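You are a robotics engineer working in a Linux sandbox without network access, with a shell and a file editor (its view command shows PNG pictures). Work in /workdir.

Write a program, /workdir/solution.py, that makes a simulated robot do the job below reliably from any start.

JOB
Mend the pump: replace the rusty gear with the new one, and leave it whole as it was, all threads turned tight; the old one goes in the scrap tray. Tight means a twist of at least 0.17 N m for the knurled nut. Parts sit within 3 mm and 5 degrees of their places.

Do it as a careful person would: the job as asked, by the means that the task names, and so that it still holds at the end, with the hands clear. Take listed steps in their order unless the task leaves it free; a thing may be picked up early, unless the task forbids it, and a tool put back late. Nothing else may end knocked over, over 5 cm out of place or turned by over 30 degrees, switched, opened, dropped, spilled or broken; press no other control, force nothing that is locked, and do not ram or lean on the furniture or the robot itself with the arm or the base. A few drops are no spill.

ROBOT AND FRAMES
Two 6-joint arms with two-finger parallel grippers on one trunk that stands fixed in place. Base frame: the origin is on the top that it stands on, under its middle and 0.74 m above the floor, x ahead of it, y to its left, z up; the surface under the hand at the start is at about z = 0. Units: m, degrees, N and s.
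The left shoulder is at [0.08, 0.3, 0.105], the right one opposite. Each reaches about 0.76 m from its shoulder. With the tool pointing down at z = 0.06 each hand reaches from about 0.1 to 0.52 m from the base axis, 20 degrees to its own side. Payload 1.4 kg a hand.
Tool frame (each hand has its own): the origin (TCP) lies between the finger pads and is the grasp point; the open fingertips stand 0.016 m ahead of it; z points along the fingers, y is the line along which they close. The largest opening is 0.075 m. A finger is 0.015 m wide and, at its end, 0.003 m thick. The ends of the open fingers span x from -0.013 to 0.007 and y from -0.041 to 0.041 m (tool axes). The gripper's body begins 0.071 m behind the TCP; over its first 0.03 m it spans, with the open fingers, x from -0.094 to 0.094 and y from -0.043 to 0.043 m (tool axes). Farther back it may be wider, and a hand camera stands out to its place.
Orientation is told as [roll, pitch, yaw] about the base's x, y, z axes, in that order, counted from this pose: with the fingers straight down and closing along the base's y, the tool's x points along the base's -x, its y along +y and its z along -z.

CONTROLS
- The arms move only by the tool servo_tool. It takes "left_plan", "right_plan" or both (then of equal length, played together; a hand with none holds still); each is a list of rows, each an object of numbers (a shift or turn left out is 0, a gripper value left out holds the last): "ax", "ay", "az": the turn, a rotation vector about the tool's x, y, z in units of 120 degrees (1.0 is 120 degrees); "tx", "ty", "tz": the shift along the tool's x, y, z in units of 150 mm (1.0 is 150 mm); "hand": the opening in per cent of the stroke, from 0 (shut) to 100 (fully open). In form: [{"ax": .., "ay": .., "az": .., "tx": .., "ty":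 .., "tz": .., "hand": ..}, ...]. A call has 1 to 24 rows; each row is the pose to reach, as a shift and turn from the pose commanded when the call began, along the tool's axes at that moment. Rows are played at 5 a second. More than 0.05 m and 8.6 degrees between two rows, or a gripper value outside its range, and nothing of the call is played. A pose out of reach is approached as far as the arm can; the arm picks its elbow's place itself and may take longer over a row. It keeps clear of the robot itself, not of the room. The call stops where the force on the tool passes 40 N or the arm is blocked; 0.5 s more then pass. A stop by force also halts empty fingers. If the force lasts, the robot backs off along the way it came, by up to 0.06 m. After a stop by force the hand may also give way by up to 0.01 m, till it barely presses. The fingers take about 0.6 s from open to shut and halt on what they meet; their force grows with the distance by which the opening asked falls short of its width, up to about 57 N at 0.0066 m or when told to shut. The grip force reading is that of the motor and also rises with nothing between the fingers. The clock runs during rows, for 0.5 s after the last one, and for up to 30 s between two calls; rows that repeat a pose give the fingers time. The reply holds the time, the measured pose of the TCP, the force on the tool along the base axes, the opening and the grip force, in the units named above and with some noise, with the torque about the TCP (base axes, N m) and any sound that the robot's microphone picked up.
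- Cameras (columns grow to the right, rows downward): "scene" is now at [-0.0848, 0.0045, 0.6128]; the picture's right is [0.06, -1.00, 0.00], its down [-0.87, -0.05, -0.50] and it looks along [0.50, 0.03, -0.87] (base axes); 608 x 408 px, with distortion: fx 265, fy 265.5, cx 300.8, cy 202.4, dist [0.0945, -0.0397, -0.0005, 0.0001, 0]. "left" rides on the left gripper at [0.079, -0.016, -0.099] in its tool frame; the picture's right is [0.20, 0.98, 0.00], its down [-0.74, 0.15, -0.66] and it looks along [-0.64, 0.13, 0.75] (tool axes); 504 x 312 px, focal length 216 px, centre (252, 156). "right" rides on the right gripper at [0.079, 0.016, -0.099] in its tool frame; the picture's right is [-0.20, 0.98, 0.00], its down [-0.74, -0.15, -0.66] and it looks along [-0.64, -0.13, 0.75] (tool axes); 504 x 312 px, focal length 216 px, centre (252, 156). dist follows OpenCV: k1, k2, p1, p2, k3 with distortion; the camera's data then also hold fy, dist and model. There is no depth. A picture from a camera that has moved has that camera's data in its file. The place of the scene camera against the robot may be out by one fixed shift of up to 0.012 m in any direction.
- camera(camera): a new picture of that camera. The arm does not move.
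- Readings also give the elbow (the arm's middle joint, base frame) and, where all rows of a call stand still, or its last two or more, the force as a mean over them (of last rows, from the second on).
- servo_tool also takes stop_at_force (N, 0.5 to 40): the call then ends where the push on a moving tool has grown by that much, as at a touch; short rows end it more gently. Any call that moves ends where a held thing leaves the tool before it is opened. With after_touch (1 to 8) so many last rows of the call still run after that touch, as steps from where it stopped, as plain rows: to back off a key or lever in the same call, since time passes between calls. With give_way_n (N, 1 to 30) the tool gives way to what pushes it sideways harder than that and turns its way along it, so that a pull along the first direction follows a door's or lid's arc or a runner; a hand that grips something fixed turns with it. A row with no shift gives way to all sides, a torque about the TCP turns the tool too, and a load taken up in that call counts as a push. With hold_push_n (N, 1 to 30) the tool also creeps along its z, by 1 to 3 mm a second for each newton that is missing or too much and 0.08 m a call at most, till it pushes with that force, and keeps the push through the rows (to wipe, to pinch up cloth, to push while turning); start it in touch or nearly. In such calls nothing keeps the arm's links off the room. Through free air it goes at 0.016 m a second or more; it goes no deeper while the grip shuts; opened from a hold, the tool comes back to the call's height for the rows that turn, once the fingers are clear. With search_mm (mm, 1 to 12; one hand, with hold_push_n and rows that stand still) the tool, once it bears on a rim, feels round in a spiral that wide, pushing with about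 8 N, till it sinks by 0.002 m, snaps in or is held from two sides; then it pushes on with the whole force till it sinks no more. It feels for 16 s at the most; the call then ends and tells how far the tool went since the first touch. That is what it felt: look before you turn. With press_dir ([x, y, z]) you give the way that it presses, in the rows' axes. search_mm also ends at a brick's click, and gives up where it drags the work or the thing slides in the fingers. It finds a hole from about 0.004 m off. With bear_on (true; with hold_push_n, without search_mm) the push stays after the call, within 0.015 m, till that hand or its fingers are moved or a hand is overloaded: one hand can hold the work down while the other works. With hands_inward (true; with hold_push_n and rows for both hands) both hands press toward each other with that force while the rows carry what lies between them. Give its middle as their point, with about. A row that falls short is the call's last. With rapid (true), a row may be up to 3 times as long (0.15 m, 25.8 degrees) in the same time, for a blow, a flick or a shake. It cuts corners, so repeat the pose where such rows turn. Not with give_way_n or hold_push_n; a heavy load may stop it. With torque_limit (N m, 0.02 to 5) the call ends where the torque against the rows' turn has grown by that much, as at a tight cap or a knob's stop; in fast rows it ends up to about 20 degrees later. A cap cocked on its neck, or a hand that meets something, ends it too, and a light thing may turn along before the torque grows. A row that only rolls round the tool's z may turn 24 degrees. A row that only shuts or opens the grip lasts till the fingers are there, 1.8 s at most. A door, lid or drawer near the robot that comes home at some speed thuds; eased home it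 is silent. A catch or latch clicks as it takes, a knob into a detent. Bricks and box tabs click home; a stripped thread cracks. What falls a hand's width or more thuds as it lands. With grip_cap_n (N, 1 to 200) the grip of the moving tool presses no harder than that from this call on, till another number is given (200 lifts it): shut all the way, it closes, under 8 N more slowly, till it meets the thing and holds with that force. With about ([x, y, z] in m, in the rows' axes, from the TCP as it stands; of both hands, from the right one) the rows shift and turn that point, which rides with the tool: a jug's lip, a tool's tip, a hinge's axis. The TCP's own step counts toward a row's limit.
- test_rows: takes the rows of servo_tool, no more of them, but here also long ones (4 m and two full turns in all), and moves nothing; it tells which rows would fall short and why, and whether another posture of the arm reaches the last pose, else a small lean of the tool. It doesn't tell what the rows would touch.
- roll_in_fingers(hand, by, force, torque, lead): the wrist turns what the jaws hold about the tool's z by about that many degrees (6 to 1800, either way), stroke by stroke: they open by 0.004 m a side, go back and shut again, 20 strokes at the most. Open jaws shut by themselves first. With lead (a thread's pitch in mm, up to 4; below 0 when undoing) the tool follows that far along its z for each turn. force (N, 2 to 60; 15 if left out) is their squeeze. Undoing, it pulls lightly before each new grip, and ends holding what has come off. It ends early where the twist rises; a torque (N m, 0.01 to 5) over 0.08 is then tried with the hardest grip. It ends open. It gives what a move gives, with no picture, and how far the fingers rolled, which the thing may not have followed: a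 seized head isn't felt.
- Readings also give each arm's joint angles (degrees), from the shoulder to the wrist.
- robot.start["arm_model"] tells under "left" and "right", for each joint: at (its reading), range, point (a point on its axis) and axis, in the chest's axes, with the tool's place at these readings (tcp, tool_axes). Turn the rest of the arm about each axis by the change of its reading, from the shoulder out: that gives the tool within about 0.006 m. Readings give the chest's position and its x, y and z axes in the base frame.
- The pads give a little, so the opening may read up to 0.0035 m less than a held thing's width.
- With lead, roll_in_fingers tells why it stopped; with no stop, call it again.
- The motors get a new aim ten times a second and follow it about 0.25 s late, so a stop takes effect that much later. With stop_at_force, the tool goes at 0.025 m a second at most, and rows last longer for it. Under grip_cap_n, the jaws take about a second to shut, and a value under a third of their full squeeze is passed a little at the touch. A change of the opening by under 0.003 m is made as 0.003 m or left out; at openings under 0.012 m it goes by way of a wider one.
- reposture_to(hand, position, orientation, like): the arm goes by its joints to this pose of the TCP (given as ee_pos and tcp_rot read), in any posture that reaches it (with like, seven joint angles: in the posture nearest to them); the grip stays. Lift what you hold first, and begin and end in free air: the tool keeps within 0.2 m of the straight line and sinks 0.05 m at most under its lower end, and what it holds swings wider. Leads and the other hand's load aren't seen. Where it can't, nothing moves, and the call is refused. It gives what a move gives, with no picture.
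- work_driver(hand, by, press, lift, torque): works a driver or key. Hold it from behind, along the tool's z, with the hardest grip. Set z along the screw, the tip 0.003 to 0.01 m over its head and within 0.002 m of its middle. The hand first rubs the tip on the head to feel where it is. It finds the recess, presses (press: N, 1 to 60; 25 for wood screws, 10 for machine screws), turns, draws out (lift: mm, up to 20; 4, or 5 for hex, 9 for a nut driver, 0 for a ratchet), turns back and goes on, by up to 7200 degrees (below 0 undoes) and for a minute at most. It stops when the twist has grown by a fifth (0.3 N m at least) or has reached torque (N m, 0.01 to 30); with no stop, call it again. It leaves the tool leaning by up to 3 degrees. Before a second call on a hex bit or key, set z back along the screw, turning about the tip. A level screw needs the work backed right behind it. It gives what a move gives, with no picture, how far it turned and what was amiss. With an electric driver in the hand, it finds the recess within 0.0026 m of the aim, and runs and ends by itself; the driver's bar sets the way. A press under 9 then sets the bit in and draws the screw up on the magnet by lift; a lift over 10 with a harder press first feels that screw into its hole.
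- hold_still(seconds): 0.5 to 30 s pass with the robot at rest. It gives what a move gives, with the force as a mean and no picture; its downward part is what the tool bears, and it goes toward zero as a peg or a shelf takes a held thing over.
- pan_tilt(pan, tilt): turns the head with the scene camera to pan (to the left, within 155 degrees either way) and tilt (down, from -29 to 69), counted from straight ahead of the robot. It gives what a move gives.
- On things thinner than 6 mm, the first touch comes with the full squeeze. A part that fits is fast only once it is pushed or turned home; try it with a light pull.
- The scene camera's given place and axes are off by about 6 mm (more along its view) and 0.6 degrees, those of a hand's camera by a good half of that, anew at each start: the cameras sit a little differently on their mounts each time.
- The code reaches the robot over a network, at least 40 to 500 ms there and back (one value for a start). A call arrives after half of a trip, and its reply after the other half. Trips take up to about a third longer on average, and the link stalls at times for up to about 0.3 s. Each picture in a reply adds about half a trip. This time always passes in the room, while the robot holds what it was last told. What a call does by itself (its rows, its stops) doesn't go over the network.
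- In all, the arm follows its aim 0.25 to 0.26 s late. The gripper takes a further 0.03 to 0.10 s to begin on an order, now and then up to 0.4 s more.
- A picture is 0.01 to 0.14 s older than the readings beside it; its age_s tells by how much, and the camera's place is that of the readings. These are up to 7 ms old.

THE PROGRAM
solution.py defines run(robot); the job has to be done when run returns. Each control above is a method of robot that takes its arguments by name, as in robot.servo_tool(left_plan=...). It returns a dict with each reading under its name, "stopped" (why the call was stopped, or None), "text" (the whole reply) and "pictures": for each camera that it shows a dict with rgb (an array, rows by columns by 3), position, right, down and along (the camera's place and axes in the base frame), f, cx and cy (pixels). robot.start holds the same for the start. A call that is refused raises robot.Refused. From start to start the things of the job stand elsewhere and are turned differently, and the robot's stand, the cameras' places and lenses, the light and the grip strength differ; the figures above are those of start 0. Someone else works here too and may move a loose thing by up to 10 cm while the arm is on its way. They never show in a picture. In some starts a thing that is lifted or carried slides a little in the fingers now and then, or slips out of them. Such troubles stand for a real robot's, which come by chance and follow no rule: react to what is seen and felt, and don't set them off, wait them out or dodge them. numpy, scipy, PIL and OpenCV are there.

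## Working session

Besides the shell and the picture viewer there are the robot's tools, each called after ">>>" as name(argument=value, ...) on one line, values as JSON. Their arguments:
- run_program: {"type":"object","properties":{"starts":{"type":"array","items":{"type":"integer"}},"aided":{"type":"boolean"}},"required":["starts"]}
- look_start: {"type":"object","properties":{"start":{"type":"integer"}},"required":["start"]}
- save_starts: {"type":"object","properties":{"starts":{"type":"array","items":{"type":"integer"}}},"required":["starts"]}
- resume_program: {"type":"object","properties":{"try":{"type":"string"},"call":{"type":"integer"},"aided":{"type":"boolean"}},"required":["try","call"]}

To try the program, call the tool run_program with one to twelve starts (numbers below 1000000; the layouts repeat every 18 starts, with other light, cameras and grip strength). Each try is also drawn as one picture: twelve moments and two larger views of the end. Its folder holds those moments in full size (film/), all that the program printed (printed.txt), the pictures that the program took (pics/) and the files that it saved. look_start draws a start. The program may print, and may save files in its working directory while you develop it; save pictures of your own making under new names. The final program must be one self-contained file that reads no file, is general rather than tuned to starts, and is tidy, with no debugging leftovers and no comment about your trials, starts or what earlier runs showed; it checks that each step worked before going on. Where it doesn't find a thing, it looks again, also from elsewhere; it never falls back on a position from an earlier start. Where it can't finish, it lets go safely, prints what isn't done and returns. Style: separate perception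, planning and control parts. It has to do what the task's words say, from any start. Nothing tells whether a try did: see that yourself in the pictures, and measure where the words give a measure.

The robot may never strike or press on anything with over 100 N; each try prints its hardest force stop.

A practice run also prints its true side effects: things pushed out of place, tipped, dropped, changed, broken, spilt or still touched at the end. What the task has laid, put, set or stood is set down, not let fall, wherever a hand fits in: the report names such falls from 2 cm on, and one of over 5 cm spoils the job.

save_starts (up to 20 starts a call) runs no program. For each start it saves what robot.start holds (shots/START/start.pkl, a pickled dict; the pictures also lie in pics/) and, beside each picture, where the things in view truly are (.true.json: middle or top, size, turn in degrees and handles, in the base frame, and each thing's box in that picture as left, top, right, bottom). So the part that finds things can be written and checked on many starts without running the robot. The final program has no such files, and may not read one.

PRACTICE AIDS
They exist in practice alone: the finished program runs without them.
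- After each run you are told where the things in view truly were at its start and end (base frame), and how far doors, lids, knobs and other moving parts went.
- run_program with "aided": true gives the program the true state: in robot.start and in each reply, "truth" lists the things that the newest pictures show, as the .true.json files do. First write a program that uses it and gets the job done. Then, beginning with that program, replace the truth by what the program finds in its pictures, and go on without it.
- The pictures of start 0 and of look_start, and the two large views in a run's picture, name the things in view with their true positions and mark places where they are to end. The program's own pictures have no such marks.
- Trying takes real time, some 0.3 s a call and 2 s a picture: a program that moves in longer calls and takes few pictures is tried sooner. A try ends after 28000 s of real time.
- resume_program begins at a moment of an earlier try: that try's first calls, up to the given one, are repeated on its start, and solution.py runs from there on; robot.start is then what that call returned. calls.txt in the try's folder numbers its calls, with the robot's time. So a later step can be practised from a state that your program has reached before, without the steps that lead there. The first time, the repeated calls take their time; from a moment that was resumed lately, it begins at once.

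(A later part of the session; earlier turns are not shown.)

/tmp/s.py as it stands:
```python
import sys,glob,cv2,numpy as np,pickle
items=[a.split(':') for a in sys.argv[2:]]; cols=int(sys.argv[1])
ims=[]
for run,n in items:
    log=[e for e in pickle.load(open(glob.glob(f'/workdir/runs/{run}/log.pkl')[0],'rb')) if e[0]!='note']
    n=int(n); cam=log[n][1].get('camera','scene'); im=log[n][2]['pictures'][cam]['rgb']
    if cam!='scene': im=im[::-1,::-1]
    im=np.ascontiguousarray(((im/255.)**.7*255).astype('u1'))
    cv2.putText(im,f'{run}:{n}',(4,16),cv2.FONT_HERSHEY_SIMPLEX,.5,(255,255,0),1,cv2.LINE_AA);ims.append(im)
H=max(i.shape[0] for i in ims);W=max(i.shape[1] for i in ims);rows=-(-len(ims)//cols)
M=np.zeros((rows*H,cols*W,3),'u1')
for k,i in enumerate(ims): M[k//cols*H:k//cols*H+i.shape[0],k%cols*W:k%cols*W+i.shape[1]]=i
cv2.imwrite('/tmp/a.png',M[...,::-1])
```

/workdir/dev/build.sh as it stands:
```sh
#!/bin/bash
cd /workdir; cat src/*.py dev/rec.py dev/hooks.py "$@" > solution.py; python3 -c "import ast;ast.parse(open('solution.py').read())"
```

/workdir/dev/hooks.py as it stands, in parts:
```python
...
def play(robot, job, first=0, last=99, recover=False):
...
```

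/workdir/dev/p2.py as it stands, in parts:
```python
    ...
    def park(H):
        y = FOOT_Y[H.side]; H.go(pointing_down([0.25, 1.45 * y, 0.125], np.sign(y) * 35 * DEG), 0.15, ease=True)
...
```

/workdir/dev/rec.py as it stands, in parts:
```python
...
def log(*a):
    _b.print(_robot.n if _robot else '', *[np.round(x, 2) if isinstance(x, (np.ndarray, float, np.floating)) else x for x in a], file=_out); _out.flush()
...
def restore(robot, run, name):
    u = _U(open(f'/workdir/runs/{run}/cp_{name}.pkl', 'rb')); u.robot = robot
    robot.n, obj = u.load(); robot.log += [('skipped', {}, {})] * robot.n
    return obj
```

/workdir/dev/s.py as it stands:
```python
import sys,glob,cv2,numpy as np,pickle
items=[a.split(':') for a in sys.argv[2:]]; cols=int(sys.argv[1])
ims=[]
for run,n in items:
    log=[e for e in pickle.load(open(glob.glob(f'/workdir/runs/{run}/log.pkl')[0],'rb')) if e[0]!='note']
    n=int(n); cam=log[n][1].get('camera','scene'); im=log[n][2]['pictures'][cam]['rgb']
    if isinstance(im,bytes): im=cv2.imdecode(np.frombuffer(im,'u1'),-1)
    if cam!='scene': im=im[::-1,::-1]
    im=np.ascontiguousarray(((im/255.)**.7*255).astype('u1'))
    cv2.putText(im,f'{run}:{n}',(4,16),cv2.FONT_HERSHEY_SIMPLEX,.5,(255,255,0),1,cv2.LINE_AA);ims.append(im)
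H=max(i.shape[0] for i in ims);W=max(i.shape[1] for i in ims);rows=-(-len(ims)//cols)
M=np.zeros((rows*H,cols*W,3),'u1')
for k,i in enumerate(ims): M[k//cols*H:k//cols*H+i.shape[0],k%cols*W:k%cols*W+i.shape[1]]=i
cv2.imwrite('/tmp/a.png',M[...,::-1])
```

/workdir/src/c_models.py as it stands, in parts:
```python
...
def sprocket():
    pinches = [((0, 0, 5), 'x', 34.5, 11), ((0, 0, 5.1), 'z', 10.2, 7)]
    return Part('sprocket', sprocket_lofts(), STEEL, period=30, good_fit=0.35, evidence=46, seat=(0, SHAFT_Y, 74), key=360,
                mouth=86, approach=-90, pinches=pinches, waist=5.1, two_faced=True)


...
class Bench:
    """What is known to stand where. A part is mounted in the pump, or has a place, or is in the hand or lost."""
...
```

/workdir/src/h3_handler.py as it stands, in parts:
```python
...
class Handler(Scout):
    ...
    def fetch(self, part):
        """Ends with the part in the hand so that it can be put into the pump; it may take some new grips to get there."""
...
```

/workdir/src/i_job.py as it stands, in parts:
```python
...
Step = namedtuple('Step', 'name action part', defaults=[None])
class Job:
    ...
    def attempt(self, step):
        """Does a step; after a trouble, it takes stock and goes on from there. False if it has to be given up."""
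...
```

```bash
cd /workdir && cat src/h3_handler.py src/i_job.py dev/rec.py
```

```text
# ======================================================================================
# Control: taking loose parts and setting them down
# ======================================================================================

class Handler(Scout):
    def pick_up(self, part, for_pump):
        """Takes a loose part from where it lies; for the pump, if it can, in a grip that it can be put in with."""
        hand = self.hand
        for _ in range(5):
            if part.place is None and not part.mounted:
                self.seek(part)
            if part.mounted:
                raise Trouble(f'the {part.name} has landed on its pins')
            planned, grip = part.place, self.planner.best_grip(part, for_pump)
            log('grip', part.name, 'pinch', part.pinches.index(grip.pinch), 'lean', lean_of(inv(grip.tool) @ planned) / DEG, 'tool tilt', 180 - tilt_of(grip.tool) / DEG, 'heading', heading(grip.tool) / DEG, 'o', grip.opening / MM)  #dev
            self.travel(backed(grip.tool, 2 * HOVER), grip.opening)
            if not self.spot(part):
                self.seek(part)
            elif is_near(planned, part.place, 12 * MM, 6 * DEG):
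                break
        else:
            raise Trouble(f'the {part.name} does not stay put')
        tool = inv(planned) @ grip.tool
        self.move(backed(part.place @ tool, HOVER - 3 * MM), ease=True)
        if not self.spot(part) or not is_near(planned, part.place, 18 * MM, 10 * DEG):
            raise Trouble(f'the {part.name} has moved')
        hand.settle(backed(part.place @ tool, HOVER - 6 * MM), 1.2 * MM, 2)
        self.move(part.place @ tool, 0.03, free=False)
        log('at grip', mmdeg(gap(hand.pose, part.place @ tool)))  #dev
        self.close_on(part, part.place, grip)
        self.lift(12 * MM)

    def fetch(self, part):
        """Ends with the part in the hand so that it can be put into the pump; it may take some new grips to get there."""
        for _ in range(7):
            if not self.held:
                self.pick_up(part, for_pump=True)
            self.look()
            if self.planner.seating(part, self.pinch, self.hold, part.approach) is not None:
                return
            self.park(part)
        raise Trouble(f'no grip of the {part.name} suits the pump')

    def park(self, part):
        """Sets the held part down on the ribbed rest or on the bench."""
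        bench = self.bench
        for _ in range(6):
            place, on_rest = self.planner.parking(part, self.pinch, self.hold)
            planned, rest = place @ inv(self.hold), bench.rest.place
            log('parking', part.name, place[:3, 3] / MM, 'tilt', tilt_of(place) / DEG, 'lean', lean_of(self.hold) / DEG)  #dev
            self.travel(moved(planned, UP * 0.03))
            view = self.look()
            if not on_rest or self.spot(bench.rest, view):
                tool = (bench.rest.place @ inv(rest) @ place if on_rest else place) @ inv(self.hold)
                if not is_near(planned, tool, 20 * MM, 5 * DEG):
                    continue
                if self.lower(tool) < 8 * MM:
                    self.leave(part, on_rest)
                    return
                self.lift(25 * MM)
            bench.shunned.append(place[:2, 3])
        raise Trouble(f'the {part.name} cannot be set down')

    def leave(self, part, on_rest):
        """Lets go of a part that has been lowered, and looks how it comes to lie."""
        tips = [] if on_rest else gripper_at(self.hand.pose, self.hand.opening)
        left = self.release(self.pinch.wide)
        if tilt_of(left) < 20 * DEG:
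            part.place, part.fallen = level(left, lowest([(part.shape, left)] + tips)), False
        else:
            part.lose(left)
        self.withdraw(HOVER + 5 * MM)
        if part.is_lost or not self.spot(part):
            self.seek(part)

    def put_aside(self, part):
        """Ends with the part lying where it does not hinder the work at the pump."""
        if not self.held and self.bench.lies_on_pump(part):
            self.pick_up(part, for_pump=False)
        if self.held:
            self.park(part)

    def scrap(self, part):
        """Ends with the part lying in the tray."""
        bench, tray = self.bench, self.bench.tray
        if bench.in_tray(part):
            return
        if not self.held:
            self.pick_up(part, for_pump=False)
        if tray.place is None:
            self.seek(tray)
        for _ in range(4):
            planned, tool = tray.place, self.planner.into_tray(part, self.pinch, self.hold)
            self.travel(moved(tool, UP * 0.045))
            if not self.spot(tray):
                self.seek(tray)
            if is_near(planned, tray.place, 12 * MM, 8 * DEG):
                break
        if self.lower(moved(tool, (tray.place - planned)[:3, 3]), 20 * MM) > 15 * MM:
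            raise Trouble(f'the {part.name} does not go down into the tray')
        left = self.release(self.pinch.wide)
        part.lose(left)
        self.withdraw(HOVER + 15 * MM)
        if not self.hunt(part, rounds=1):
            part.place = left
        if not bench.in_tray(part):
            raise Trouble(f'the {part.name} is not in the tray')

    def set_down_here(self):
        """The last resort with a held part."""
        if self.held:
            self.lower(moved(self.hand.pose, -UP * lowest([(self.held.shape, self.hand.pose @ self.hold)])))
            self.leave(self.held, False)

    def recover(self, part=None):
        """After a trouble: ends with the hand empty and in free air, and with the part's whereabouts known."""
        self.back_off()
        if self.held:
            self.park(self.held)
        elif part:
            self.take_stock(part)

    def move_clear(self):
        self.travel(self.hand.pose_at(self.hand.chain.zero), None if self.held else STROKE)


# ======================================================================================
# The job
# ======================================================================================

Step = namedtuple('Step', 'name action part', defaults=[None])


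class Job:
    SAME_TROUBLES, TROUBLES = 4, 12         # a step is given up after so many

    def __init__(self, robot):
        self.mechanic = Mechanic(robot)
        self.bench = self.mechanic.bench

    def steps(self):
        mechanic, bench = self.mechanic, self.bench

        def each(verb, skill, *parts):
            return [Step(f'{verb} the {part.name}', partial(skill, part), part) for part in parts]

        return [Step('survey the bench', mechanic.survey),
                Step('find the pump with the hand', mechanic.calibrate),
                Step('find the new gear', partial(mechanic.seek, bench.new_gear)),
                *each('take off', mechanic.take_off, bench.sprocket, *bench.nuts, bench.cover, bench.plate),
                *each('scrap', mechanic.discard, bench.old_gear),
                *each('put in', mechanic.install_gear, bench.new_gear),
                *each('put on', mechanic.install, bench.plate, bench.cover),
                *each('screw on', mechanic.screw_on, *bench.nuts),
                *each('click on', mechanic.click_on, bench.sprocket),
                Step('move clear', mechanic.move_clear)]

    def attempt(self, step):
        """Does a step; after a trouble, it takes stock and goes on from there. False if it has to be given up."""
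        counts = Counter()
        while max(counts.values(), default=0) < self.SAME_TROUBLES and sum(counts.values()) < self.TROUBLES:
            try:
                if counts:
                    self.mechanic.recover(step.part)
                step.action()
                return True
            except Exception as trouble:        # whatever it is, the hand must not be left pressing or holding
                print(f'Trying to {step.name}: {trouble}.')
                on_trouble(self, step, trouble)  #dev
                counts[str(trouble)] += 1
        return False

    def let_go_safely(self):
        for action in (self.mechanic.recover, self.mechanic.set_down_here, self.mechanic.move_clear):
            with suppress(Exception):
                action()

    def carry_out(self):
        """Returns the names of the steps that are not done."""
        steps, undone, old_gear = self.steps(), [], self.bench.old_gear
        for number, step in enumerate(steps):
            if not self.attempt(step):
                self.let_go_safely()
                if step.part is not old_gear or old_gear.mounted:
                    return undone + [later.name for later in steps[number:]]
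                undone.append(step.name)
        return undone


def run(robot):
    undone = Job(robot).carry_out()
    print('Not done: ' + ', '.join(undone) + '.' if undone else 'The pump is mended.')

import pickle as _pickle, builtins as _b
_robot = None
_out = open('log.txt', 'w')
def log(*a):
    _b.print(_robot.n if _robot else '', *[np.round(x, 2) if isinstance(x, (np.ndarray, float, np.floating)) else x for x in a], file=_out); _out.flush()
np.set_printoptions(suppress=True, linewidth=200)
class _Rec:
    def __init__(s, robot):
        s._r = robot; s.start = robot.start; s.Refused = robot.Refused; s.log = [('start', {}, robot.start)]; s.n = 0
    def __getattr__(s, name):
        f = getattr(s._r, name)
        def g(**kw):
            r = f(**kw); s.n += 1; s.log.append((name, kw, r)); return r
        return g
    def note(s, **kw): s.log.append(('note', kw, {}))
    def save(s):
        def small(r):
            return {**r, 'pictures': {k: {**p, 'rgb': cv2.imencode('.png', np.asarray(p['rgb']))[1].tobytes()} for k, p in r['pictures'].items()}} if r.get('pictures') else r
        _pickle.dump([(a, b, small(r)) for a, b, r in s.log], open('log.pkl', 'wb'))
def mmdeg(g): return np.r_[g[:3] / MM, g[3:] / DEG]
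def brief(r):
    keep = [l for l in r['text'].split('\n') if not l.startswith(('left_', 'right_', 'chest', 'head', 'clock', 'left joints allow', 'right joints allow'))]
    return ' | '.join(keep) + (' STOPPED:' + str(r['stopped']) if r['stopped'] else '')
def run(robot):
    rec = _Rec(robot)
    try: main(rec)
    finally: rec.save()
class _P(_pickle.Pickler):
    def persistent_id(s, o):
        if isinstance(o, _Rec): return 'robot'
        if _robot is not None and o is _robot.Refused: return 'refused'
        if isinstance(o, type) and globals().get(o.__name__) is o and o.__module__ == __name__: return 'class ' + o.__name__
class _U(_pickle.Unpickler):
    def persistent_load(s, p): return s.robot if p == 'robot' else s.robot.Refused if p == 'refused' else globals()[p[6:]]
def checkpoint(robot, name, obj):
    log('CHECKPOINT', name, 'call', robot.n)
    with open(f'cp_{name}.pkl', 'wb') as f: _P(f).dump((robot.n, obj))
def restore(robot, run, name):
    u = _U(open(f'/workdir/runs/{run}/cp_{name}.pkl', 'rb')); u.robot = robot
    robot.n, obj = u.load(); robot.log += [('skipped', {}, {})] * robot.n
    return obj
```

```bash
cd /workdir && cat src/h4_mechanic.py
```

```text
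# ======================================================================================
# Control: the work at the pump. Each skill goes on from whatever state its part is in.
# ======================================================================================

PITCH = 1.25 * MM       # of the studs' thread
THREAD = 8 * MM         # a nut's way from its seat to the end of the thread
FIRM = 33               # N; the hardest push on the sprocket
TIGHT = 0.45            # N m; the job asks for 0.17, and the reading is off by up to 0.1


class Mechanic(Handler):
    # Where to try in turn when a part does not go down: x and y in mm, and a turn in mm at its rim.
    ASIDES = np.array([(0, 0, 0)] * 3 + [(1, 0, 0.5), (-1, 0, -0.5), (0, 1, -1), (0, -1, 1), (0, 0, 0),
                                         (0, 2, 0), (0, -2, 0), (2, 0, 0), (-2, 0, 0)]) * MM

    def __init__(self, robot):
        super().__init__(robot)
        self.trim = np.zeros(3)         # what the tool's aim at a stud needs so that it is true

    # ---- taking out

    def reach_into_pump(self, tool, opening):
        """Brings the open fingers to a pose that is given in the pump's frame."""
        pump = self.bench.pump
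        self.travel(backed(pump.place @ tool, HOVER + 6 * MM), opening)
        self.sight_pump()
        self.move(backed(pump.place @ tool, HOVER - 4 * MM), ease=True)
        self.move(pump.place @ tool, 0.03)
        self.hand.settle(pump.place @ tool, 1.0 * MM, 2)

    def seize(self, part, pinch, pitches=(0,)):
        """Takes hold of a mounted part; a little higher up if the fingertips meet something wider under it."""
        hand, grip = self.hand, self.planner.mounted_grip(part, pinch, pitches)
        self.reach_into_pump(grip.tool, grip.opening)
        hand.grip(0)
        if hand.opening > pinch.width + 2 * MM:
            log('too wide', hand.opening / MM)  #dev
            hand.grip(grip.opening)
            self.withdraw(2 * MM)
        self.close_on(part, self.bench.pump.place @ moved(part.seat, UP * part.rise), grip)

    def height_in_pump(self):
        return (inv(self.bench.pump.place) @ self.hand.pose @ self.hold)[2, 3]

    def draw_out(self, part, pull=25 * MM):
        """Draws the held part straight up off its pins; the motors aim up to `pull` beyond where it sticks."""
        hand, up = self.hand, self.bench.pump.place[:3, 2]
        start, first = hand.pose, self.height_in_pump()
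        part.mounted, lift = True, 0.0
        while self.height_in_pump() < part.mouth + 2 * MM:
            risen = self.height_in_pump() - first
            lift += 12 * MM if lift < 20 * MM or risen > lift - 6 * MM else 7 * MM
            if lift - risen > pull:
                raise Trouble(f'the {part.name} does not come out')
            self.move(moved(start, up * lift), 0.025, free=False, ease=True)
            log('drawn', lift / MM, (self.height_in_pump() - first) / MM, hand.force, brief(hand.reply))  #dev
        part.mounted = False

    def remove(self, part):
        """Ends with a mounted part off its pins, in the hand."""
        if part in self.bench.nuts:
            self.unscrew(part)
        else:
            self.seize(part, part.pinch)
        self.draw_out(part, 72 * MM if part is self.bench.sprocket else 25 * MM)

    def take_off(self, part):
        if part.mounted:
            self.remove(part)
        self.put_aside(part)
        if part.mounted:
            raise Trouble(f'the {part.name} is still on the pump')

    def discard(self, part):
        if part.mounted:
            self.remove(part)
        self.scrap(part)

    # ---- putting in

    def choose_seat(self, part, approach):
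        seat = self.planner.seating(part, self.pinch, self.hold, approach)
        if seat is None:
            raise Trouble(f'the {part.name} has slid in the fingers')
        return seat

    def put_in(self, part, approach, depth):
        """Fetches the part and threads it onto its pins, down to `depth` over its seat."""
        hand, pump = self.hand, self.bench.pump

        def tool(height, aside=(0, 0, 0)):
            place = moved(seat, (*aside[:2], height - seat[2, 3]), UP * aside[2] / part.radius * bool(part.period))
            return pump.place @ place @ inv(self.hold)

        self.fetch(part)
        seat = self.choose_seat(part, approach)
        height, bottom = part.mouth, seat[2, 3] + depth
        self.travel(tool(height + 16 * MM))
        self.sight_pump()
        seat = self.choose_seat(part, heading(seat @ inv(self.hold)))
        for aside in self.ASIDES:
            self.move(tool(height + 5 * MM, aside), 0.03, ease=True)
            self.sight_pump()
            hand.settle(tool(height + 3 * MM, aside), point=self.hold[:3, 3])
            goal = height + 3 * MM
            while self.height_in_pump() < goal + 3 * MM and goal > bottom - 3 * MM:
                goal = max(goal - 9 * MM, bottom - 4 * MM)
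                self.move(tool(goal, aside), 0.015, free=False)
                log('   down', goal / MM, mmdeg(gap(seat, inv(pump.place) @ hand.pose @ self.hold)), hand.force, brief(hand.reply))  #dev
            self.sight_pump()
            height = self.height_in_pump()
            if height < bottom + 2.2 * MM:
                part.seat = seat
                part.mount(height - seat[2, 3])
                return
            log('blocked', mmdeg(gap(seat, inv(pump.place) @ hand.pose @ self.hold)))  #dev
        self.draw_out(part)
        raise Trouble(f'the {part.name} does not go in')

    def leave_seated(self, part):
        """Lets go of a part in the pump, and looks whether it is on its seat."""
        self.release(self.hand.opening + 10 * MM)
        self.withdraw()
        if not self.is_on_pins(part) or part.rise:
            raise Trouble(f'the {part.name} is not on its seat')

    def install(self, part):
        if part.mounted and part.rise:
            self.remove(part)
        if not part.mounted:
            self.put_in(part, part.approach, 0)
            self.leave_seated(part)

    def install_gear(self, gear):
        """The gear's seat is turned so that its teeth go between those of the drive gear."""
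        bench = self.bench
        if not gear.mounted and self.visit(self.planner.viewpoint(apply(bench.pump.place @ gear.seat, gear.middle), -30, 0.07)):
            yaw, score = drive_gear_yaw(self.sight_pump(), bench)
            log('drive gear', yaw / DEG, score)  #dev
            if score > GOOD_FIT:
                gear.seat = pose(gear.seat[:3, 3]) @ spin(wrap(gear.period / 2 - yaw, gear.period))
        self.install(gear)

    # ---- the sprocket

    def press_home(self, part):
        """Presses the held part down, harder each time, until it snaps."""
        hand, home = self.hand, self.bench.pump.place @ part.seat @ inv(self.hold)
        for push in np.arange(8, 80, 7) * MM:
            whole = self.move(moved(home, -UP * push), 0.02, free=False)
            log('   push', push / MM, mmdeg(gap(home, hand.pose)), hand.force, brief(hand.reply))  #dev
            if 'snap' in hand.reply['text'] or hand.force[2] > FIRM or not whole:
                break
        self.move(home, free=False)

    def is_fast(self):
        """Tries the held part with a light pull."""
        hand = self.hand
        hand.relax()
        start = hand.pose
        self.move(moved(start, UP * 5 * MM), 0.02, free=False)
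        risen = (hand.pose - start)[2, 3]
        log('   pull', mmdeg(gap(start, hand.pose)), hand.force, brief(hand.reply))  #dev
        self.move(start, 0.02, free=False)
        return risen < 2.8 * MM

    def turn_over(self, part):
        """Takes a part off its pins with the fingers so slanted that they can set it down on its other face."""
        self.seize(part, part.pinch, (70, -70, 65, -65, 60, -60, 55, -55))
        self.draw_out(part)
        self.take(part, self.pinch, self.hold @ part.turned_over)
        self.park(part)

    def click_on(self, part):
        """The sprocket looks the same from both sides but snaps on only one way up, so after a fall it is tried both ways."""
        if part.mounted and part.upside_down:
            self.turn_over(part)
        elif part.mounted and part.rise > 4 * MM:
            self.remove(part)
        if part.mounted:
            self.seize(part, SPROCKET_HUB)
        else:
            self.put_in(part, part.approach, 3 * MM)
        for _ in range(2):
            self.press_home(part)
            if self.is_fast():
                self.leave_seated(part)
                return
        part.upside_down = part.last_place is not None
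        raise Trouble(f'the {part.name} does not click on')

    # ---- the nuts

    def stud(self, nut):
        """The pose of the TCP's place on a stud when its nut is down."""
        return self.bench.pump.place @ pose(apply(nut.seat, nut.pinch.tcp))

    def heading_at(self, nut, near):
        """The tool's heading on a stud, counted so that it is near the given one."""
        return near + wrap(heading(inv(self.stud(nut)) @ self.hand.pose) - near)

    def about_stud(self, nut, marks, openings=None, **options):
        """Leads the tool through one (heading, rise) on a stud after the other; `openings` go by the marks' numbers.
        False if it was stopped."""
        hand, centre = self.hand, self.stud(nut)
        points, rows = [marks[0]], [0]
        for before, mark in zip(marks, marks[1:]):
            points += list(np.linspace(before, mark, int(abs(mark[0] - before[0]) / (22.6 * DEG)) + 2)[1:])
            rows.append(len(points) - 1)
        path = [hand.motor_angles(centre @ pointing_down(UP * rise + self.trim, yaw)) for yaw, rise in points]
        if any(angles is None for angles in path):
            raise Trouble(f'the hand cannot turn at the {nut.name}')
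        openings = {rows[number]: opening for number, opening in (openings or {}).items()}
        whole = hand.follow(path, openings, free=False, rapid=True, **options)
        log('   stroke', marks[-1][0] / DEG, marks[-1][1] / MM, 'at', (inv(centre) @ hand.pose)[:3, 3] / MM, 'o', hand.opening / MM,  #dev
            'F', hand.force, 'M', hand.moment, 'lag', (hand.aim - hand.angles)[5] / DEG, hand.reply['clock'], brief(hand.reply))  #dev
        return whole

    def reach_nut(self, nut, rise):
        """Brings the open fingers round a mounted nut. Returns their heading."""
        first, last = self.planner.stroke(self.stud(nut), rise, rise + 6 * MM)
        self.reach_into_pump(pointing_down(apply(nut.seat, nut.pinch.tcp) + UP * rise, (first + last) / 2), nut.pinch.snug)
        return (first + last) / 2

    def regrip(self, nut, rise, now, first):
        """Opens the fingers at the heading `now` and shuts them on the nut again at the heading `first`."""
        whole = self.about_stud(nut, [(now, rise)] * 3 + [(first, rise)] * 5, {1: nut.pinch.snug, 5: 0})
        if not whole or not nut.pinch.fits(self.hand.opening):
            raise Trouble(f'the fingers lost the {nut.name}')
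        error = (inv(self.stud(nut)) @ self.hand.pose)[:3, 3] - UP * rise
        self.trim = np.clip(self.trim - 0.5 * error, -4 * MM, 4 * MM)

    def unscrew(self, nut):
        """Turns the nut until it follows a light pull, and keeps hold of it."""
        run, self.trim = min(nut.rise, THREAD), np.zeros(3)
        now = self.reach_nut(nut, run)
        if run > THREAD / 2:        # a thread that has only just caught lets go again after it has been turned in a little
            self.regrip(nut, run, now, now)
            self.about_stud(nut, [(now, run - 2 * MM), (now - 60 * DEG, run - 2 * MM)], torque_limit=TIGHT)
            now = self.heading_at(nut, now)
        while run < 2 * THREAD:
            rise = min(run, THREAD)
            first, last = self.planner.stroke(self.stud(nut), rise, rise + 2 * MM)
            self.regrip(nut, rise, now, first)
            now, run = last, run + PITCH * (last - first) / (360 * DEG)
            rise = min(run, THREAD)
            end = (last, rise + (14 * MM if rise > THREAD - 1 * MM else 0))
            if not self.about_stud(nut, [(first, rise), (max(first, last - 45 * DEG), rise), end, end]):
                raise Trouble(f'the hand was stopped at the {nut.name}')
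            if (inv(self.stud(nut)) @ self.hand.pose)[2, 3] > rise + 4.5 * MM:
                self.take(nut, nut.pinch, inv(pointing_down(nut.pinch.tcp, last)))
                return
        raise Trouble(f'the {nut.name} does not come off')

    def screw_on(self, nut):
        if nut.mounted and nut.rise > 3 * MM:
            self.remove(nut)
        if nut.mounted:
            now = self.reach_nut(nut, nut.rise)
            self.tighten(nut, now, THREAD, THREAD - nut.rise)
        else:
            _, now = self.planner.stroke(self.stud(nut), 5 * MM, 9 * MM)
            self.put_in(nut, now, THREAD + 0.5 * MM)
            self.tighten(nut, self.heading_at(nut, now), max(nut.rise, 5 * MM), 0)
        self.take(nut, nut.pinch, inv(self.hand.pose) @ self.bench.pump.place @ nut.seat)
        self.leave_seated(nut)

    def tighten(self, nut, now, top, run):
        """Runs the nut, which is `run` below the rise `top` at which its thread begins, down in swift strokes and then
        in short steps until the twist is high enough."""
        hand, self.held, self.trim = self.hand, None, np.zeros(3)
        is_gripped = hand.squeezes
        while run < 2 * THREAD:
            rise = top - min(run, THREAD)
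            first, last = self.planner.stroke(self.stud(nut), rise, rise + 1 * MM)
            if not is_gripped:
                self.regrip(nut, rise, now, last)
                now = last
            swift = run < THREAD - 2 * MM
            while now > first + 1 * DEG:
                step = min(now - first, (5 if hand.moment[2] > 0.6 * TIGHT else 180 if swift else 20) * DEG)
                guard = {'torque_limit': TIGHT} if step > 21 * DEG else {}
                if not self.about_stud(nut, [(now, rise - 2 * MM), (now - step, rise - 3 * MM)], **guard):
                    step, swift = max(now - self.heading_at(nut, now - step / 2), 5 * DEG), False
                if not nut.pinch.fits(hand.opening):
                    raise Trouble(f'the fingers lost the {nut.name}')
                if hand.moment[2] > TIGHT:
                    return
                now, run = now - step, run + PITCH * step / (360 * DEG)
            is_gripped = False
        raise Trouble(f'the {nut.name} does not get tight')
```

```bash
cd /workdir && ls runs | tail -30 && grep -n 'CHECKPOINT t\|TROUBLE\|INJECT' runs/037_start37/log.txt runs/037_start42/log.txt | cut -c1-200; cat > dev/r.py <<'E'
def main(robot):
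    job = restore(robot, '037_start37', 't3')
    for p in job.bench.parts:
        fresh = [q for q in Bench().parts if q.name == p.name][0]
        for k, v in vars(fresh).items():
            if k not in vars(p): setattr(p, k, v)
    job.bench.sprocket.upside_down = True
    play(robot, job, job.at, 99, recover=True)
E
dev/build.sh dev/r.py
```

```text
031_start54
031_start55
031_start56
031_start57
031_start58
031_start59
031_start60
031_start61
031_start62
031_start63
031_start64
031_start65
032_start60
032_start62
033_start0
034_start62
035_start62
036_start62
037_start32
037_start33
037_start34
037_start35
037_start36
037_start37
037_start38
037_start39
037_start40
037_start41
037_start42
037_start43
runs/037_start37/log.txt:39:21 INJECT sprocket 0 12
runs/037_start37/log.txt:41:22 TROUBLE 1 take off the sprocket | the sprocket slipped from the fingers | take_off > put_aside > park > travel > inject > check_hold
runs/037_start37/log.txt:42:22 CHECKPOINT t1 call 22
runs/037_start37/log.txt:232:210 INJECT wear plate 0 22
runs/037_start37/log.txt:234:211 TROUBLE 2 put on the wear plate | the wear plate slipped from the fingers | install > put_in > travel > inject > check_hold
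runs/037_start37/log.txt:235:211 CHECKPOINT t2 call 211
runs/037_start37/log.txt:479:441 TROUBLE 3 click on the sprocket | the sprocket does not click on | click_on
runs/037_start37/log.txt:480:441 CHECKPOINT t3 call 441
runs/037_start37/log.txt:496:463 TROUBLE 4 click on the sprocket | the sprocket does not click on | click_on
runs/037_start37/log.txt:497:463 CHECKPOINT t4 call 463
runs/037_start37/log.txt:513:484 TROUBLE 5 click on the sprocket | the sprocket does not click on | click_on
runs/037_start37/log.txt:514:484 CHECKPOINT t5 call 484
runs/037_start37/log.txt:530:505 TROUBLE 6 click on the sprocket | the sprocket does not click on | click_on
runs/037_start37/log.txt:531:505 CHECKPOINT t6 call 505
runs/037_start42/log.txt:38:20 INJECT sprocket 1 12
runs/037_start42/log.txt:40:21 TROUBLE 1 take off the sprocket | the sprocket slipped from the fingers | take_off > put_aside > park > travel > inject > check_hold
runs/037_start42/log.txt:41:21 CHECKPOINT t1 call 21
runs/037_start42/log.txt:253:251 TROUBLE 2 take off the first nut | there is no clear way for the hand | take_off > remove > unscrew > reach_nut > reach_into_pump > travel > route
runs/037_start42/log.txt:254:251 CHECKPOINT t2 call 251
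runs/037_start42/log.txt:614:606 TROUBLE 3 click on the sprocket | there is no clear way for the hand | click_on > put_in > fetch > pick_up > travel > route
runs/037_start42/log.txt:615:606 CHECKPOINT t3 call 606
runs/037_start42/log.txt:617:608 TROUBLE 4 click on the sprocket | there is no clear way for the hand | click_on > put_in > fetch > pick_up > travel > route
runs/037_start42/log.txt:618:608 CHECKPOINT t4 call 608
runs/037_start42/log.txt:620:609 TROUBLE 5 click on the sprocket | there is no clear way for the hand | click_on > put_in > fetch > pick_up > travel > route
runs/037_start42/log.txt:621:609 CHECKPOINT t5 call 609
runs/037_start42/log.txt:623:610 TROUBLE 6 click on the sprocket | there is no clear way for the hand | click_on > put_in > fetch > pick_up > travel > route
runs/037_start42/log.txt:624:610 CHECKPOINT t6 call 610
```

>>> resume_program(try="037_start37", call=441, aided=true)

```text
start 37: the program ran to its end; ended at 937 s after 68 calls; force stops 0; side effects: none; picture: runs/038_start37/film.png
truly, at the start (base frame, m): new gear middle [0.427, 0.154, 0.018], turned 35.0 degrees; brass wear plate middle [0.34, 0.15, 0.049], turned -90.0 degrees; pump cover middle [0.34, 0.15, 0.062], turned -90.0 degrees; knurled nut middle [0.34, 0.2, 0.073], turned -90.0 degrees; knurled nut middle [0.34, 0.1, 0.073], turned -90.0 degrees; drive sprocket middle [0.34, 0.165, 0.079], turned -90.0 degrees; scrap tray top [0.244, -0.094, 0.004], turned -7.0 degrees; ribbed rest middle [0.37, 0.385, 0.009], turned -90.0 degrees; leaflet middle [0.628, 0.184, 0.133], turned -96.0 degrees; scrap tray middle [0.244, -0.094, 0.015], turned -7.0 degrees
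truly, at the end (base frame, m): long drive gear middle [0.34, 0.165, 0.056], turned -89.0 degrees; brass wear plate middle [0.34, 0.15, 0.049], turned -90.0 degrees; pump cover middle [0.34, 0.15, 0.062], turned -90.0 degrees; knurled nut middle [0.34, 0.2, 0.073], turned -176.0 degrees; knurled nut middle [0.34, 0.1, 0.073], turned 14.0 degrees; drive sprocket middle [0.34, 0.165, 0.079], turned -90.0 degrees; rusty gear middle [0.233, -0.062, 0.022], turned -38.0 degrees; scrap tray top [0.244, -0.094, 0.004], turned -7.0 degrees; ribbed rest middle [0.37, 0.385, 0.009], turned -90.0 degrees; leaflet middle [0.628, 0.184, 0.133], turned -96.0 degrees; scrap tray middle [0.244, -0.094, 0.015], turned -7.0 degrees
Trying to click on the sprocket: resumed.
DONE
```

```bash
cd /workdir && cut -c1-260 runs/038_start37/log.txt
```

```text
441 ===== 14 click on the sprocket clock 835.7 cpu 1
441 TROUBLE 4 click on the sprocket | resumed | once
441 CHECKPOINT t4 call 441
445 travelled 8 rows [ 0.47  1.17  0.92  0.08 -0.25  0.02]
446    pump 0.61 [-0.73  0.38 -0.25 -0.13  0.18  0.05]
446    rise sprocket -0.43 0.44 0.45 T:(340,165,73 y-30 t179)
447 travelled 16 rows [ 1.81  1.7  -0.36 -0.36  0.02  0.05]
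448    pump 0.56 [-0.24 -0.38  0.43 -0.36  0.43  0.1 ]
451    settled [-0.31  0.   -1.17  0.08  0.42 -0.26] 1
452 closed on sprocket 32.9 57.9
453 drawn 12.0 11.34 [ 0.   0.9 -2.6] 
454 drawn 24.0 23.84 [ 0.  -0.9 -3.7] 
454 parking sprocket [183.32 137.32  15.32] tilt 68.0 lean 110.0
456 travelled 40 rows [ 0.47 -1.2   1.86 -0.78 -0.75  0.15]
457    in hand sprocket 0.4 [ 0.26 -0.01 -0.06  0.    0.23  0.49] 0.42 [ 1.12 -0.09 -0.96  0.03  1.8   0.28]
457    held at [-165.     -9.68   41.57] 68.4 hold [ 4.02 -0.04  9.5 ] T:(180,143,21 y-69 t69)
460 lowered [-0.26  1.4   0.13  1.21  0.55 -0.59] [-2.3 -0.6  6.9] -3.5
466 travelled 16 rows [-1.15  0.22  1.14 -0.68 -0.55  0.47]
467    hunt view 0.66 T:(165,143,0 y-48 t0)
468 travelled 9 rows [-0.7  -0.88 -0.9   0.08  0.28  0.38]
469    hunt view 0.6 T:(165,143,0 y-48 t0)
469    lead 0 1.85 [171.34 141.08   5.93] 0.61
472 travelled 9 rows [-0.56  0.09 -1.36  0.01 -0.15  0.17]
473    hunt view 0.69 T:(165,143,0 y-48 t0)
474 travelled 9 rows [-0.7  -0.07 -0.24  0.06  0.22  0.09]
475    hunt view 0.7 T:(165,143,0 y-48 t0)
475    CLOSE sprocket 1.78 [171.52 141.06   6.02] 0.81 -108.53
475 grip sprocket pinch 0 lean 0.0 tool tilt 0.0 heading -48.53 o 49.5
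476 travelled 5 rows [ 1.07 -0.2   0.9  -0.41 -0.41  0.07]
477    spot sprocket fallen 0.45 [171.15 139.88   1.14 161.53   0.7 ] [-0.31 -1.13  0.22 -0.41  0.56  0.06] T:(165,143,0 y-48 t0)
479    spot sprocket fallen 0.47 [171.71 139.98   1.18 161.45   0.24] [ 0.56  0.1   0.04 -0.23 -0.08 -0.08] T:(165,143,0 y-48 t0)
480    settled [ 0.61 -0.34  0.67 -0.06 -0.3   0.19] 1
481 at grip [ 0.64 -0.53  0.61 -0.45 -0.03 -0.17]
482 closed on sprocket 32.9 57.9
484    in hand sprocket 0.48 [ 0.22  0.04 -0.08  0.06 -0.43  0.12] 0.48 [ 0.41  0.02 -0.36  0.16 -0.69  0.24]
484    held at [-176.53   -8.07   12.99] 0.42 hold [-0.77  0.03 15.4 ] T:(165,142,11 y-47 t0)
486 travelled 26 rows [-0.28  1.15 -0.98  0.01  0.1   0.18]
487    in hand sprocket 0.45 [ 0.09  0.02 -0.02  0.01 -0.72  0.46] 0.45 [-0.26  0.06  0.25  0.04 -1.79  0.61]
487    held at [  0.31  13.72 102.92] 0.33 hold [-0.9   0.01 15.46] T:(339,162,102 y-90 t0)
487    pump 0.59 [ 0.83  0.75 -0.19 -0.06 -0.01 -0.09]
489    in hand sprocket 0.43 [ 0.21  0.06 -0.1  -0.02 -0.87  0.1 ] 0.44 [ 0.29  0.07 -0.33  0.   -1.59  0.25]
489    held at [-0.94 14.01 90.37] 0.31 hold [-0.78  0.05 15.38] T:(339,164,89 y-90 t1)
489    pump 0.6 [ 0.98  0.19 -0.06 -0.04 -0.06 -0.01]
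493    settled [ 1.38 -1.38 -0.36 -0.33 -0.23  0.15] 3
494    down 80.0 [-0.2   0.06  6.91 -0.06 -0.04  0.25] [-0.2 -0.1  1. ] 
495    down 73.0 [ 0.04  0.36  1.92 -0.04 -0.03  0.24] [ 0.4 -0.8  2.7] 
496    in hand sprocket 0.48 [ 0.16  0.01 -0.11 -0.04 -0.54 -0.16] 0.48 [ 0.25 -0.01 -0.3  -0.03 -0.77 -0.06]
496    held at [-0.01 15.3  75.93] 0.3 hold [-0.83 -0.01 15.37] T:(340,165,75 y-90 t1)
496    pump 0.61 [ 0.68 -0.2  -0.31 -0.07  0.09 -0.08]
497    push 8.0 [ 0.02  0.56  1.73  0.12 -0.35  0.28] [ 2.5 -2.2  7.7] 
498    push 15.0 [-0.05  0.75  1.42 -0.18 -0.83  0.19] [ 1.2 -2.4 12. ] 
499    push 22.0 [-0.13  0.91  1.04 -0.53 -1.46  0.23] [ 2.3 -2.9 17. ] 
500    push 29.0 [-0.68  1.15  0.14 -0.87 -1.92  0.18] [ 0.6 -3.1 19.3] heard: snap
503    pull [-0.75  0.47  0.67  0.11  0.15  0.01] [-4.1  3.5 -7.8] 
508    pump 0.58 [ 0.17  0.25  0.1  -0.09 -0.02 -0.14]
508    rise sprocket -0.41 0.42 0.5 T:(340,165,74 y-90 t0)
508 CHECKPOINT 15 call 508
508 ===== 15 move clear clock 933.6 cpu 12
509 travelled 9 rows [ 2.74  1.42 -2.68 -0.04 -0.18 -0.26]
509 CHECKPOINT 16 call 509
509 DONE 936.5
```

View /workdir/runs/038_start37/film.png

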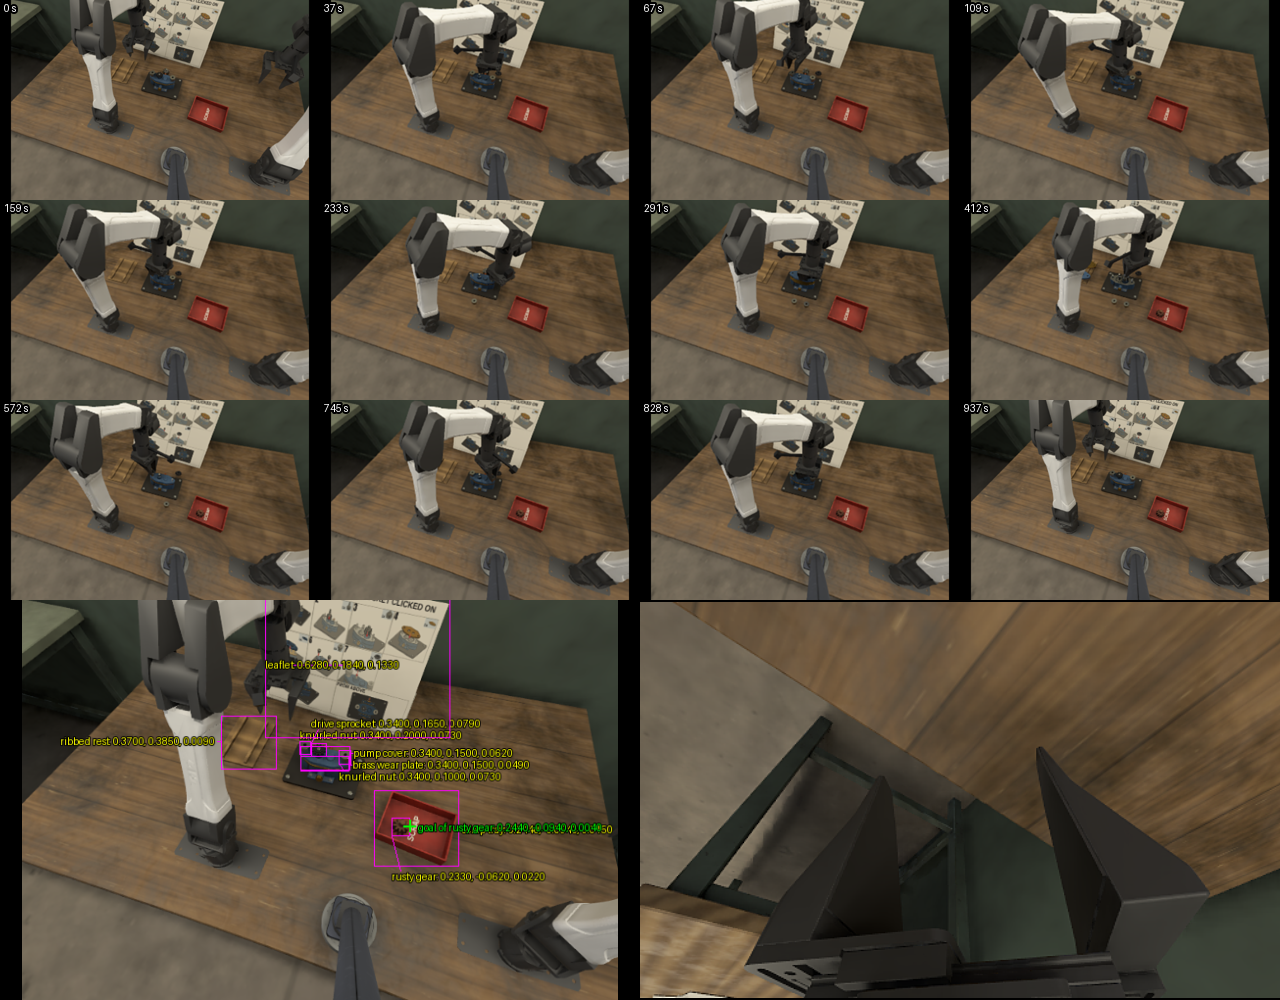

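```bash
cd /workdir; cat > dev/r.py <<'E'
def main(robot):
    job = restore(robot, '037_start42', 't1')
    for p in job.bench.parts:
        fresh = [q for q in Bench().parts if q.name == p.name][0]
        for k, v in vars(fresh).items():
            if k not in vars(p): setattr(p, k, v)
    play(robot, job, job.at, job.at, recover=True)
    M, s = job.mechanic, job.bench.sprocket
    def go(): M.fetch(s); M.park(s)
    log(job.attempt(Step('fetch', go, s)))
E
dev/build.sh dev/r.py
```

```text
(no output)
```

>>> resume_program(try="037_start42", call=21, aided=true)

```text
start 42: the program ran to its end; ended at 193 s after 59 calls; force stops 0; side effects: none; picture: runs/039_start42/film.png
truly, at the start (base frame, m): new gear middle [0.287, -0.022, 0.018], turned -128.0 degrees; brass wear plate middle [0.29, 0.15, 0.049], turned -90.0 degrees; pump cover middle [0.29, 0.15, 0.062], turned -90.0 degrees; knurled nut middle [0.29, 0.2, 0.073], turned -90.0 degrees; knurled nut middle [0.29, 0.1, 0.073], turned -90.0 degrees; drive sprocket middle [0.29, 0.165, 0.079], turned -90.0 degrees; scrap tray top [0.31, -0.16, 0.004], turned -90.0 degrees; ribbed rest middle [0.32, 0.385, 0.009], turned -90.0 degrees; leaflet middle [0.519, 0.154, 0.133], turned -90.0 degrees; scrap tray middle [0.31, -0.16, 0.015], turned -90.0 degrees
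truly, at the end (base frame, m): long drive gear middle [0.29, 0.165, 0.056], turned -90.0 degrees; new gear middle [0.287, -0.022, 0.018], turned -128.0 degrees; brass wear plate middle [0.29, 0.15, 0.049], turned -90.0 degrees; pump cover middle [0.29, 0.15, 0.062], turned -90.0 degrees; knurled nut middle [0.29, 0.2, 0.073], turned -90.0 degrees; knurled nut middle [0.29, 0.1, 0.073], turned -90.0 degrees; drive sprocket middle [0.405, 0.155, 0.006], turned 126.0 degrees; scrap tray top [0.31, -0.16, 0.004], turned -90.0 degrees; leaflet middle [0.522, 0.153, 0.133], turned -90.0 degrees; ribbed rest middle [0.32, 0.385, 0.009], turned -90.0 degrees; scrap tray middle [0.31, -0.16, 0.015], turned -90.0 degrees
Trying to take off the sprocket: resumed.
DONE
Trying to fetch: the fingers missed the sprocket.
Trying to fetch: the hand cannot get at the sprocket.
Trying to fetch: the hand cannot get at the sprocket.
Trying to fetch: the hand cannot get at the sprocket.
Trying to fetch: the hand cannot get at the sprocket.
```

```bash
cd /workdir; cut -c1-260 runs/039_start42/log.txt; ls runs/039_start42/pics
```

```text
21 ===== 3 take off the sprocket clock 36.5 cpu 1
21 TROUBLE 2 take off the sprocket | resumed | once
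21 CHECKPOINT t2 call 21
24 travelled 7 rows [-0.01 -1.06 -0.92  0.23  0.3  -0.49]
25    hunt view 0.62 T:(405,155,0 y126 t0)
26 travelled 13 rows [-1.41 -0.52  1.19 -0.32 -0.13 -0.08]
27    hunt view 0.67 T:(405,155,0 y126 t0)
27    lead 0 2.44 [418.8  242.37  23.69] 46.01
28 travelled 18 rows [ 0.86 -1.24  0.    0.29  0.15  0.08]
29    hunt view 0.64 T:(405,155,0 y126 t0)
30 travelled 14 rows [ 1.88  3.03  1.46  0.01 -0.32  0.34]
31    hunt view 0.74 T:(405,155,0 y126 t0)
31    CLOSE sprocket 1.01 [420.03 243.23  22.6 ] 46.9 73.15
31 CHECKPOINT 4 call 31
31 DONE 59.8
31 grip sprocket pinch 1 lean 90.0 tool tilt 44.43 heading 64.41 o 25.2
32 travelled 12 rows [-1.38 -1.65 -1.86  0.02  0.07 -0.09]
33    spot sprocket fallen 0.72 [416.79 249.22  20.04  15.03  50.35] [0.23 4.67 0.93 1.78 3.02 1.6 ] T:(405,155,0 y126 t0)
35    spot sprocket fallen 0.73 [416.82 246.16  19.9   14.52  54.04] [ 0.03 -3.07 -0.14 -0.53  4.08  0.38] T:(405,155,0 y126 t0)
36    settled [-0.42  0.88 -0.3  -0.01  0.33  0.18] 1
37 at grip [ 0.06 -0.23 -4.27  0.27  0.52 -0.14]
38 closed on sprocket 0.0 37.8
39 TROUBLE 3 fetch | the fingers missed the sprocket | go > fetch > pick_up > close_on
39 CHECKPOINT t3 call 39
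43 travelled 25 rows [ 0.43 -1.45 -0.91  0.2   0.15  0.01]
44    hunt view 0.64 T:(405,155,0 y126 t0)
45 travelled 16 rows [-0.37  1.73  1.5  -0.11 -0.33  0.26]
46    hunt view 0.7 T:(405,155,0 y126 t0)
46    lead 0 1.76 [400.06 155.13   6.28] 2.64
47 travelled 19 rows [-0.92 -0.81  0.41  0.33 -0.21 -0.21]
48    hunt view 0.65 T:(405,155,0 y126 t0)
49 travelled 17 rows [-0.23 -0.87  1.8  -0.25 -0.22 -0.28]
50    hunt view 0.76 T:(405,155,0 y126 t0)
50    CLOSE sprocket 1.69 [401.51 154.56   4.12] 1.54 5.57
50 TROUBLE 4 fetch | the hand cannot get at the sprocket | go > fetch > pick_up > best_grip
50 CHECKPOINT t4 call 50
53 travelled 16 rows [-0.14 -1.72 -0.58  0.17 -0.26 -0.13]
54    hunt view 0.65 T:(405,155,0 y126 t0)
55 travelled 18 rows [ 0.87  2.46 -0.6   0.02  0.14  0.26]
56    hunt view 0.75 T:(405,155,0 y126 t0)
56    lead 0 1.51 [402.11 154.46   4.25] 2.14
57 travelled 19 rows [ 0.22 -1.51 -0.1   0.08 -0.17 -0.26]
58    hunt view 0.64 T:(405,155,0 y126 t0)
59 travelled 17 rows [ 0.2   2.37  1.71 -0.28 -0.11  0.48]
60    hunt view 0.76 T:(405,155,0 y126 t0)
60    CLOSE sprocket 1.47 [401.97 154.51   4.26] 1.85 5.86
60 TROUBLE 5 fetch | the hand cannot get at the sprocket | go > fetch > pick_up > best_grip
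60 CHECKPOINT t5 call 60
63 travelled 16 rows [-1.56 -1.38 -3.21  0.24  0.15 -0.06]
64    hunt view 0.64 T:(405,155,0 y126 t0)
65 travelled 18 rows [ 1.25  2.19 -0.11 -0.09  0.02  0.43]
66    hunt view 0.75 T:(405,155,0 y126 t0)
66    lead 0 1.49 [402.04 154.49   4.34] 1.44
67 travelled 19 rows [-0.64 -1.58  2.27  0.07 -0.28 -0.25]
68    hunt view 0.64 T:(405,155,0 y126 t0)
69 travelled 19 rows [ 0.45  2.31  3.49 -0.07 -0.11  0.38]
70    hunt view 0.77 T:(405,155,0 y126 t0)
70    CLOSE sprocket 1.49 [401.94 154.47   4.34] 1.61 5.82
70 TROUBLE 6 fetch | the hand cannot get at the sprocket | go > fetch > pick_up > best_grip
70 CHECKPOINT t6 call 70
73 travelled 16 rows [-0.74 -0.74 -1.01  0.24  0.26 -0.2 ]
74    hunt view 0.64 T:(405,155,0 y126 t0)
75 travelled 18 rows [ 0.22  1.28  1.29 -0.2   0.12  0.26]
76    hunt view 0.75 T:(405,155,0 y126 t0)
76    lead 0 1.46 [402.06 154.5    4.16] 1.37
77 travelled 17 rows [-0.82 -1.77  0.23  0.04 -0.06 -0.23]
78    hunt view 0.64 T:(405,155,0 y126 t0)
79 travelled 19 rows [ 0.95  2.61  0.89 -0.2  -0.23  0.39]
80    hunt view 0.76 T:(405,155,0 y126 t0)
80    CLOSE sprocket 1.51 [402.01 154.48   4.18] 1.3 -54.01
80 TROUBLE 7 fetch | the hand cannot get at the sprocket | go > fetch > pick_up > best_grip
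80 CHECKPOINT t7 call 80
80 False
032_left.json
032_left.png
035_left.json
035_left.png
038_left.json
038_left.png
040_left.json
040_left.png
043_left.json
043_left.png
045_left.json
045_left.png
056_left.json
056_left.png
059_left.json
059_left.png
062_left.json
062_left.png
064_left.json
064_left.png
069_left.json
069_left.png
072_left.json
072_left.png
075_left.json
075_left.png
077_left.json
077_left.png
082_left.json
082_left.png
085_left.json
085_left.png
088_left.json
088_left.png
090_left.json
090_left.png
095_left.json
095_left.png
098_left.json
098_left.png
101_left.json
101_left.png
103_left.json
103_left.png
```

```bash
cd /workdir && python3 dev/s.py 2 039_start42:29 039_start42:31 039_start42:48 039_start42:50 039_start42:33 039_start42:35
```

```text
(no output)
```

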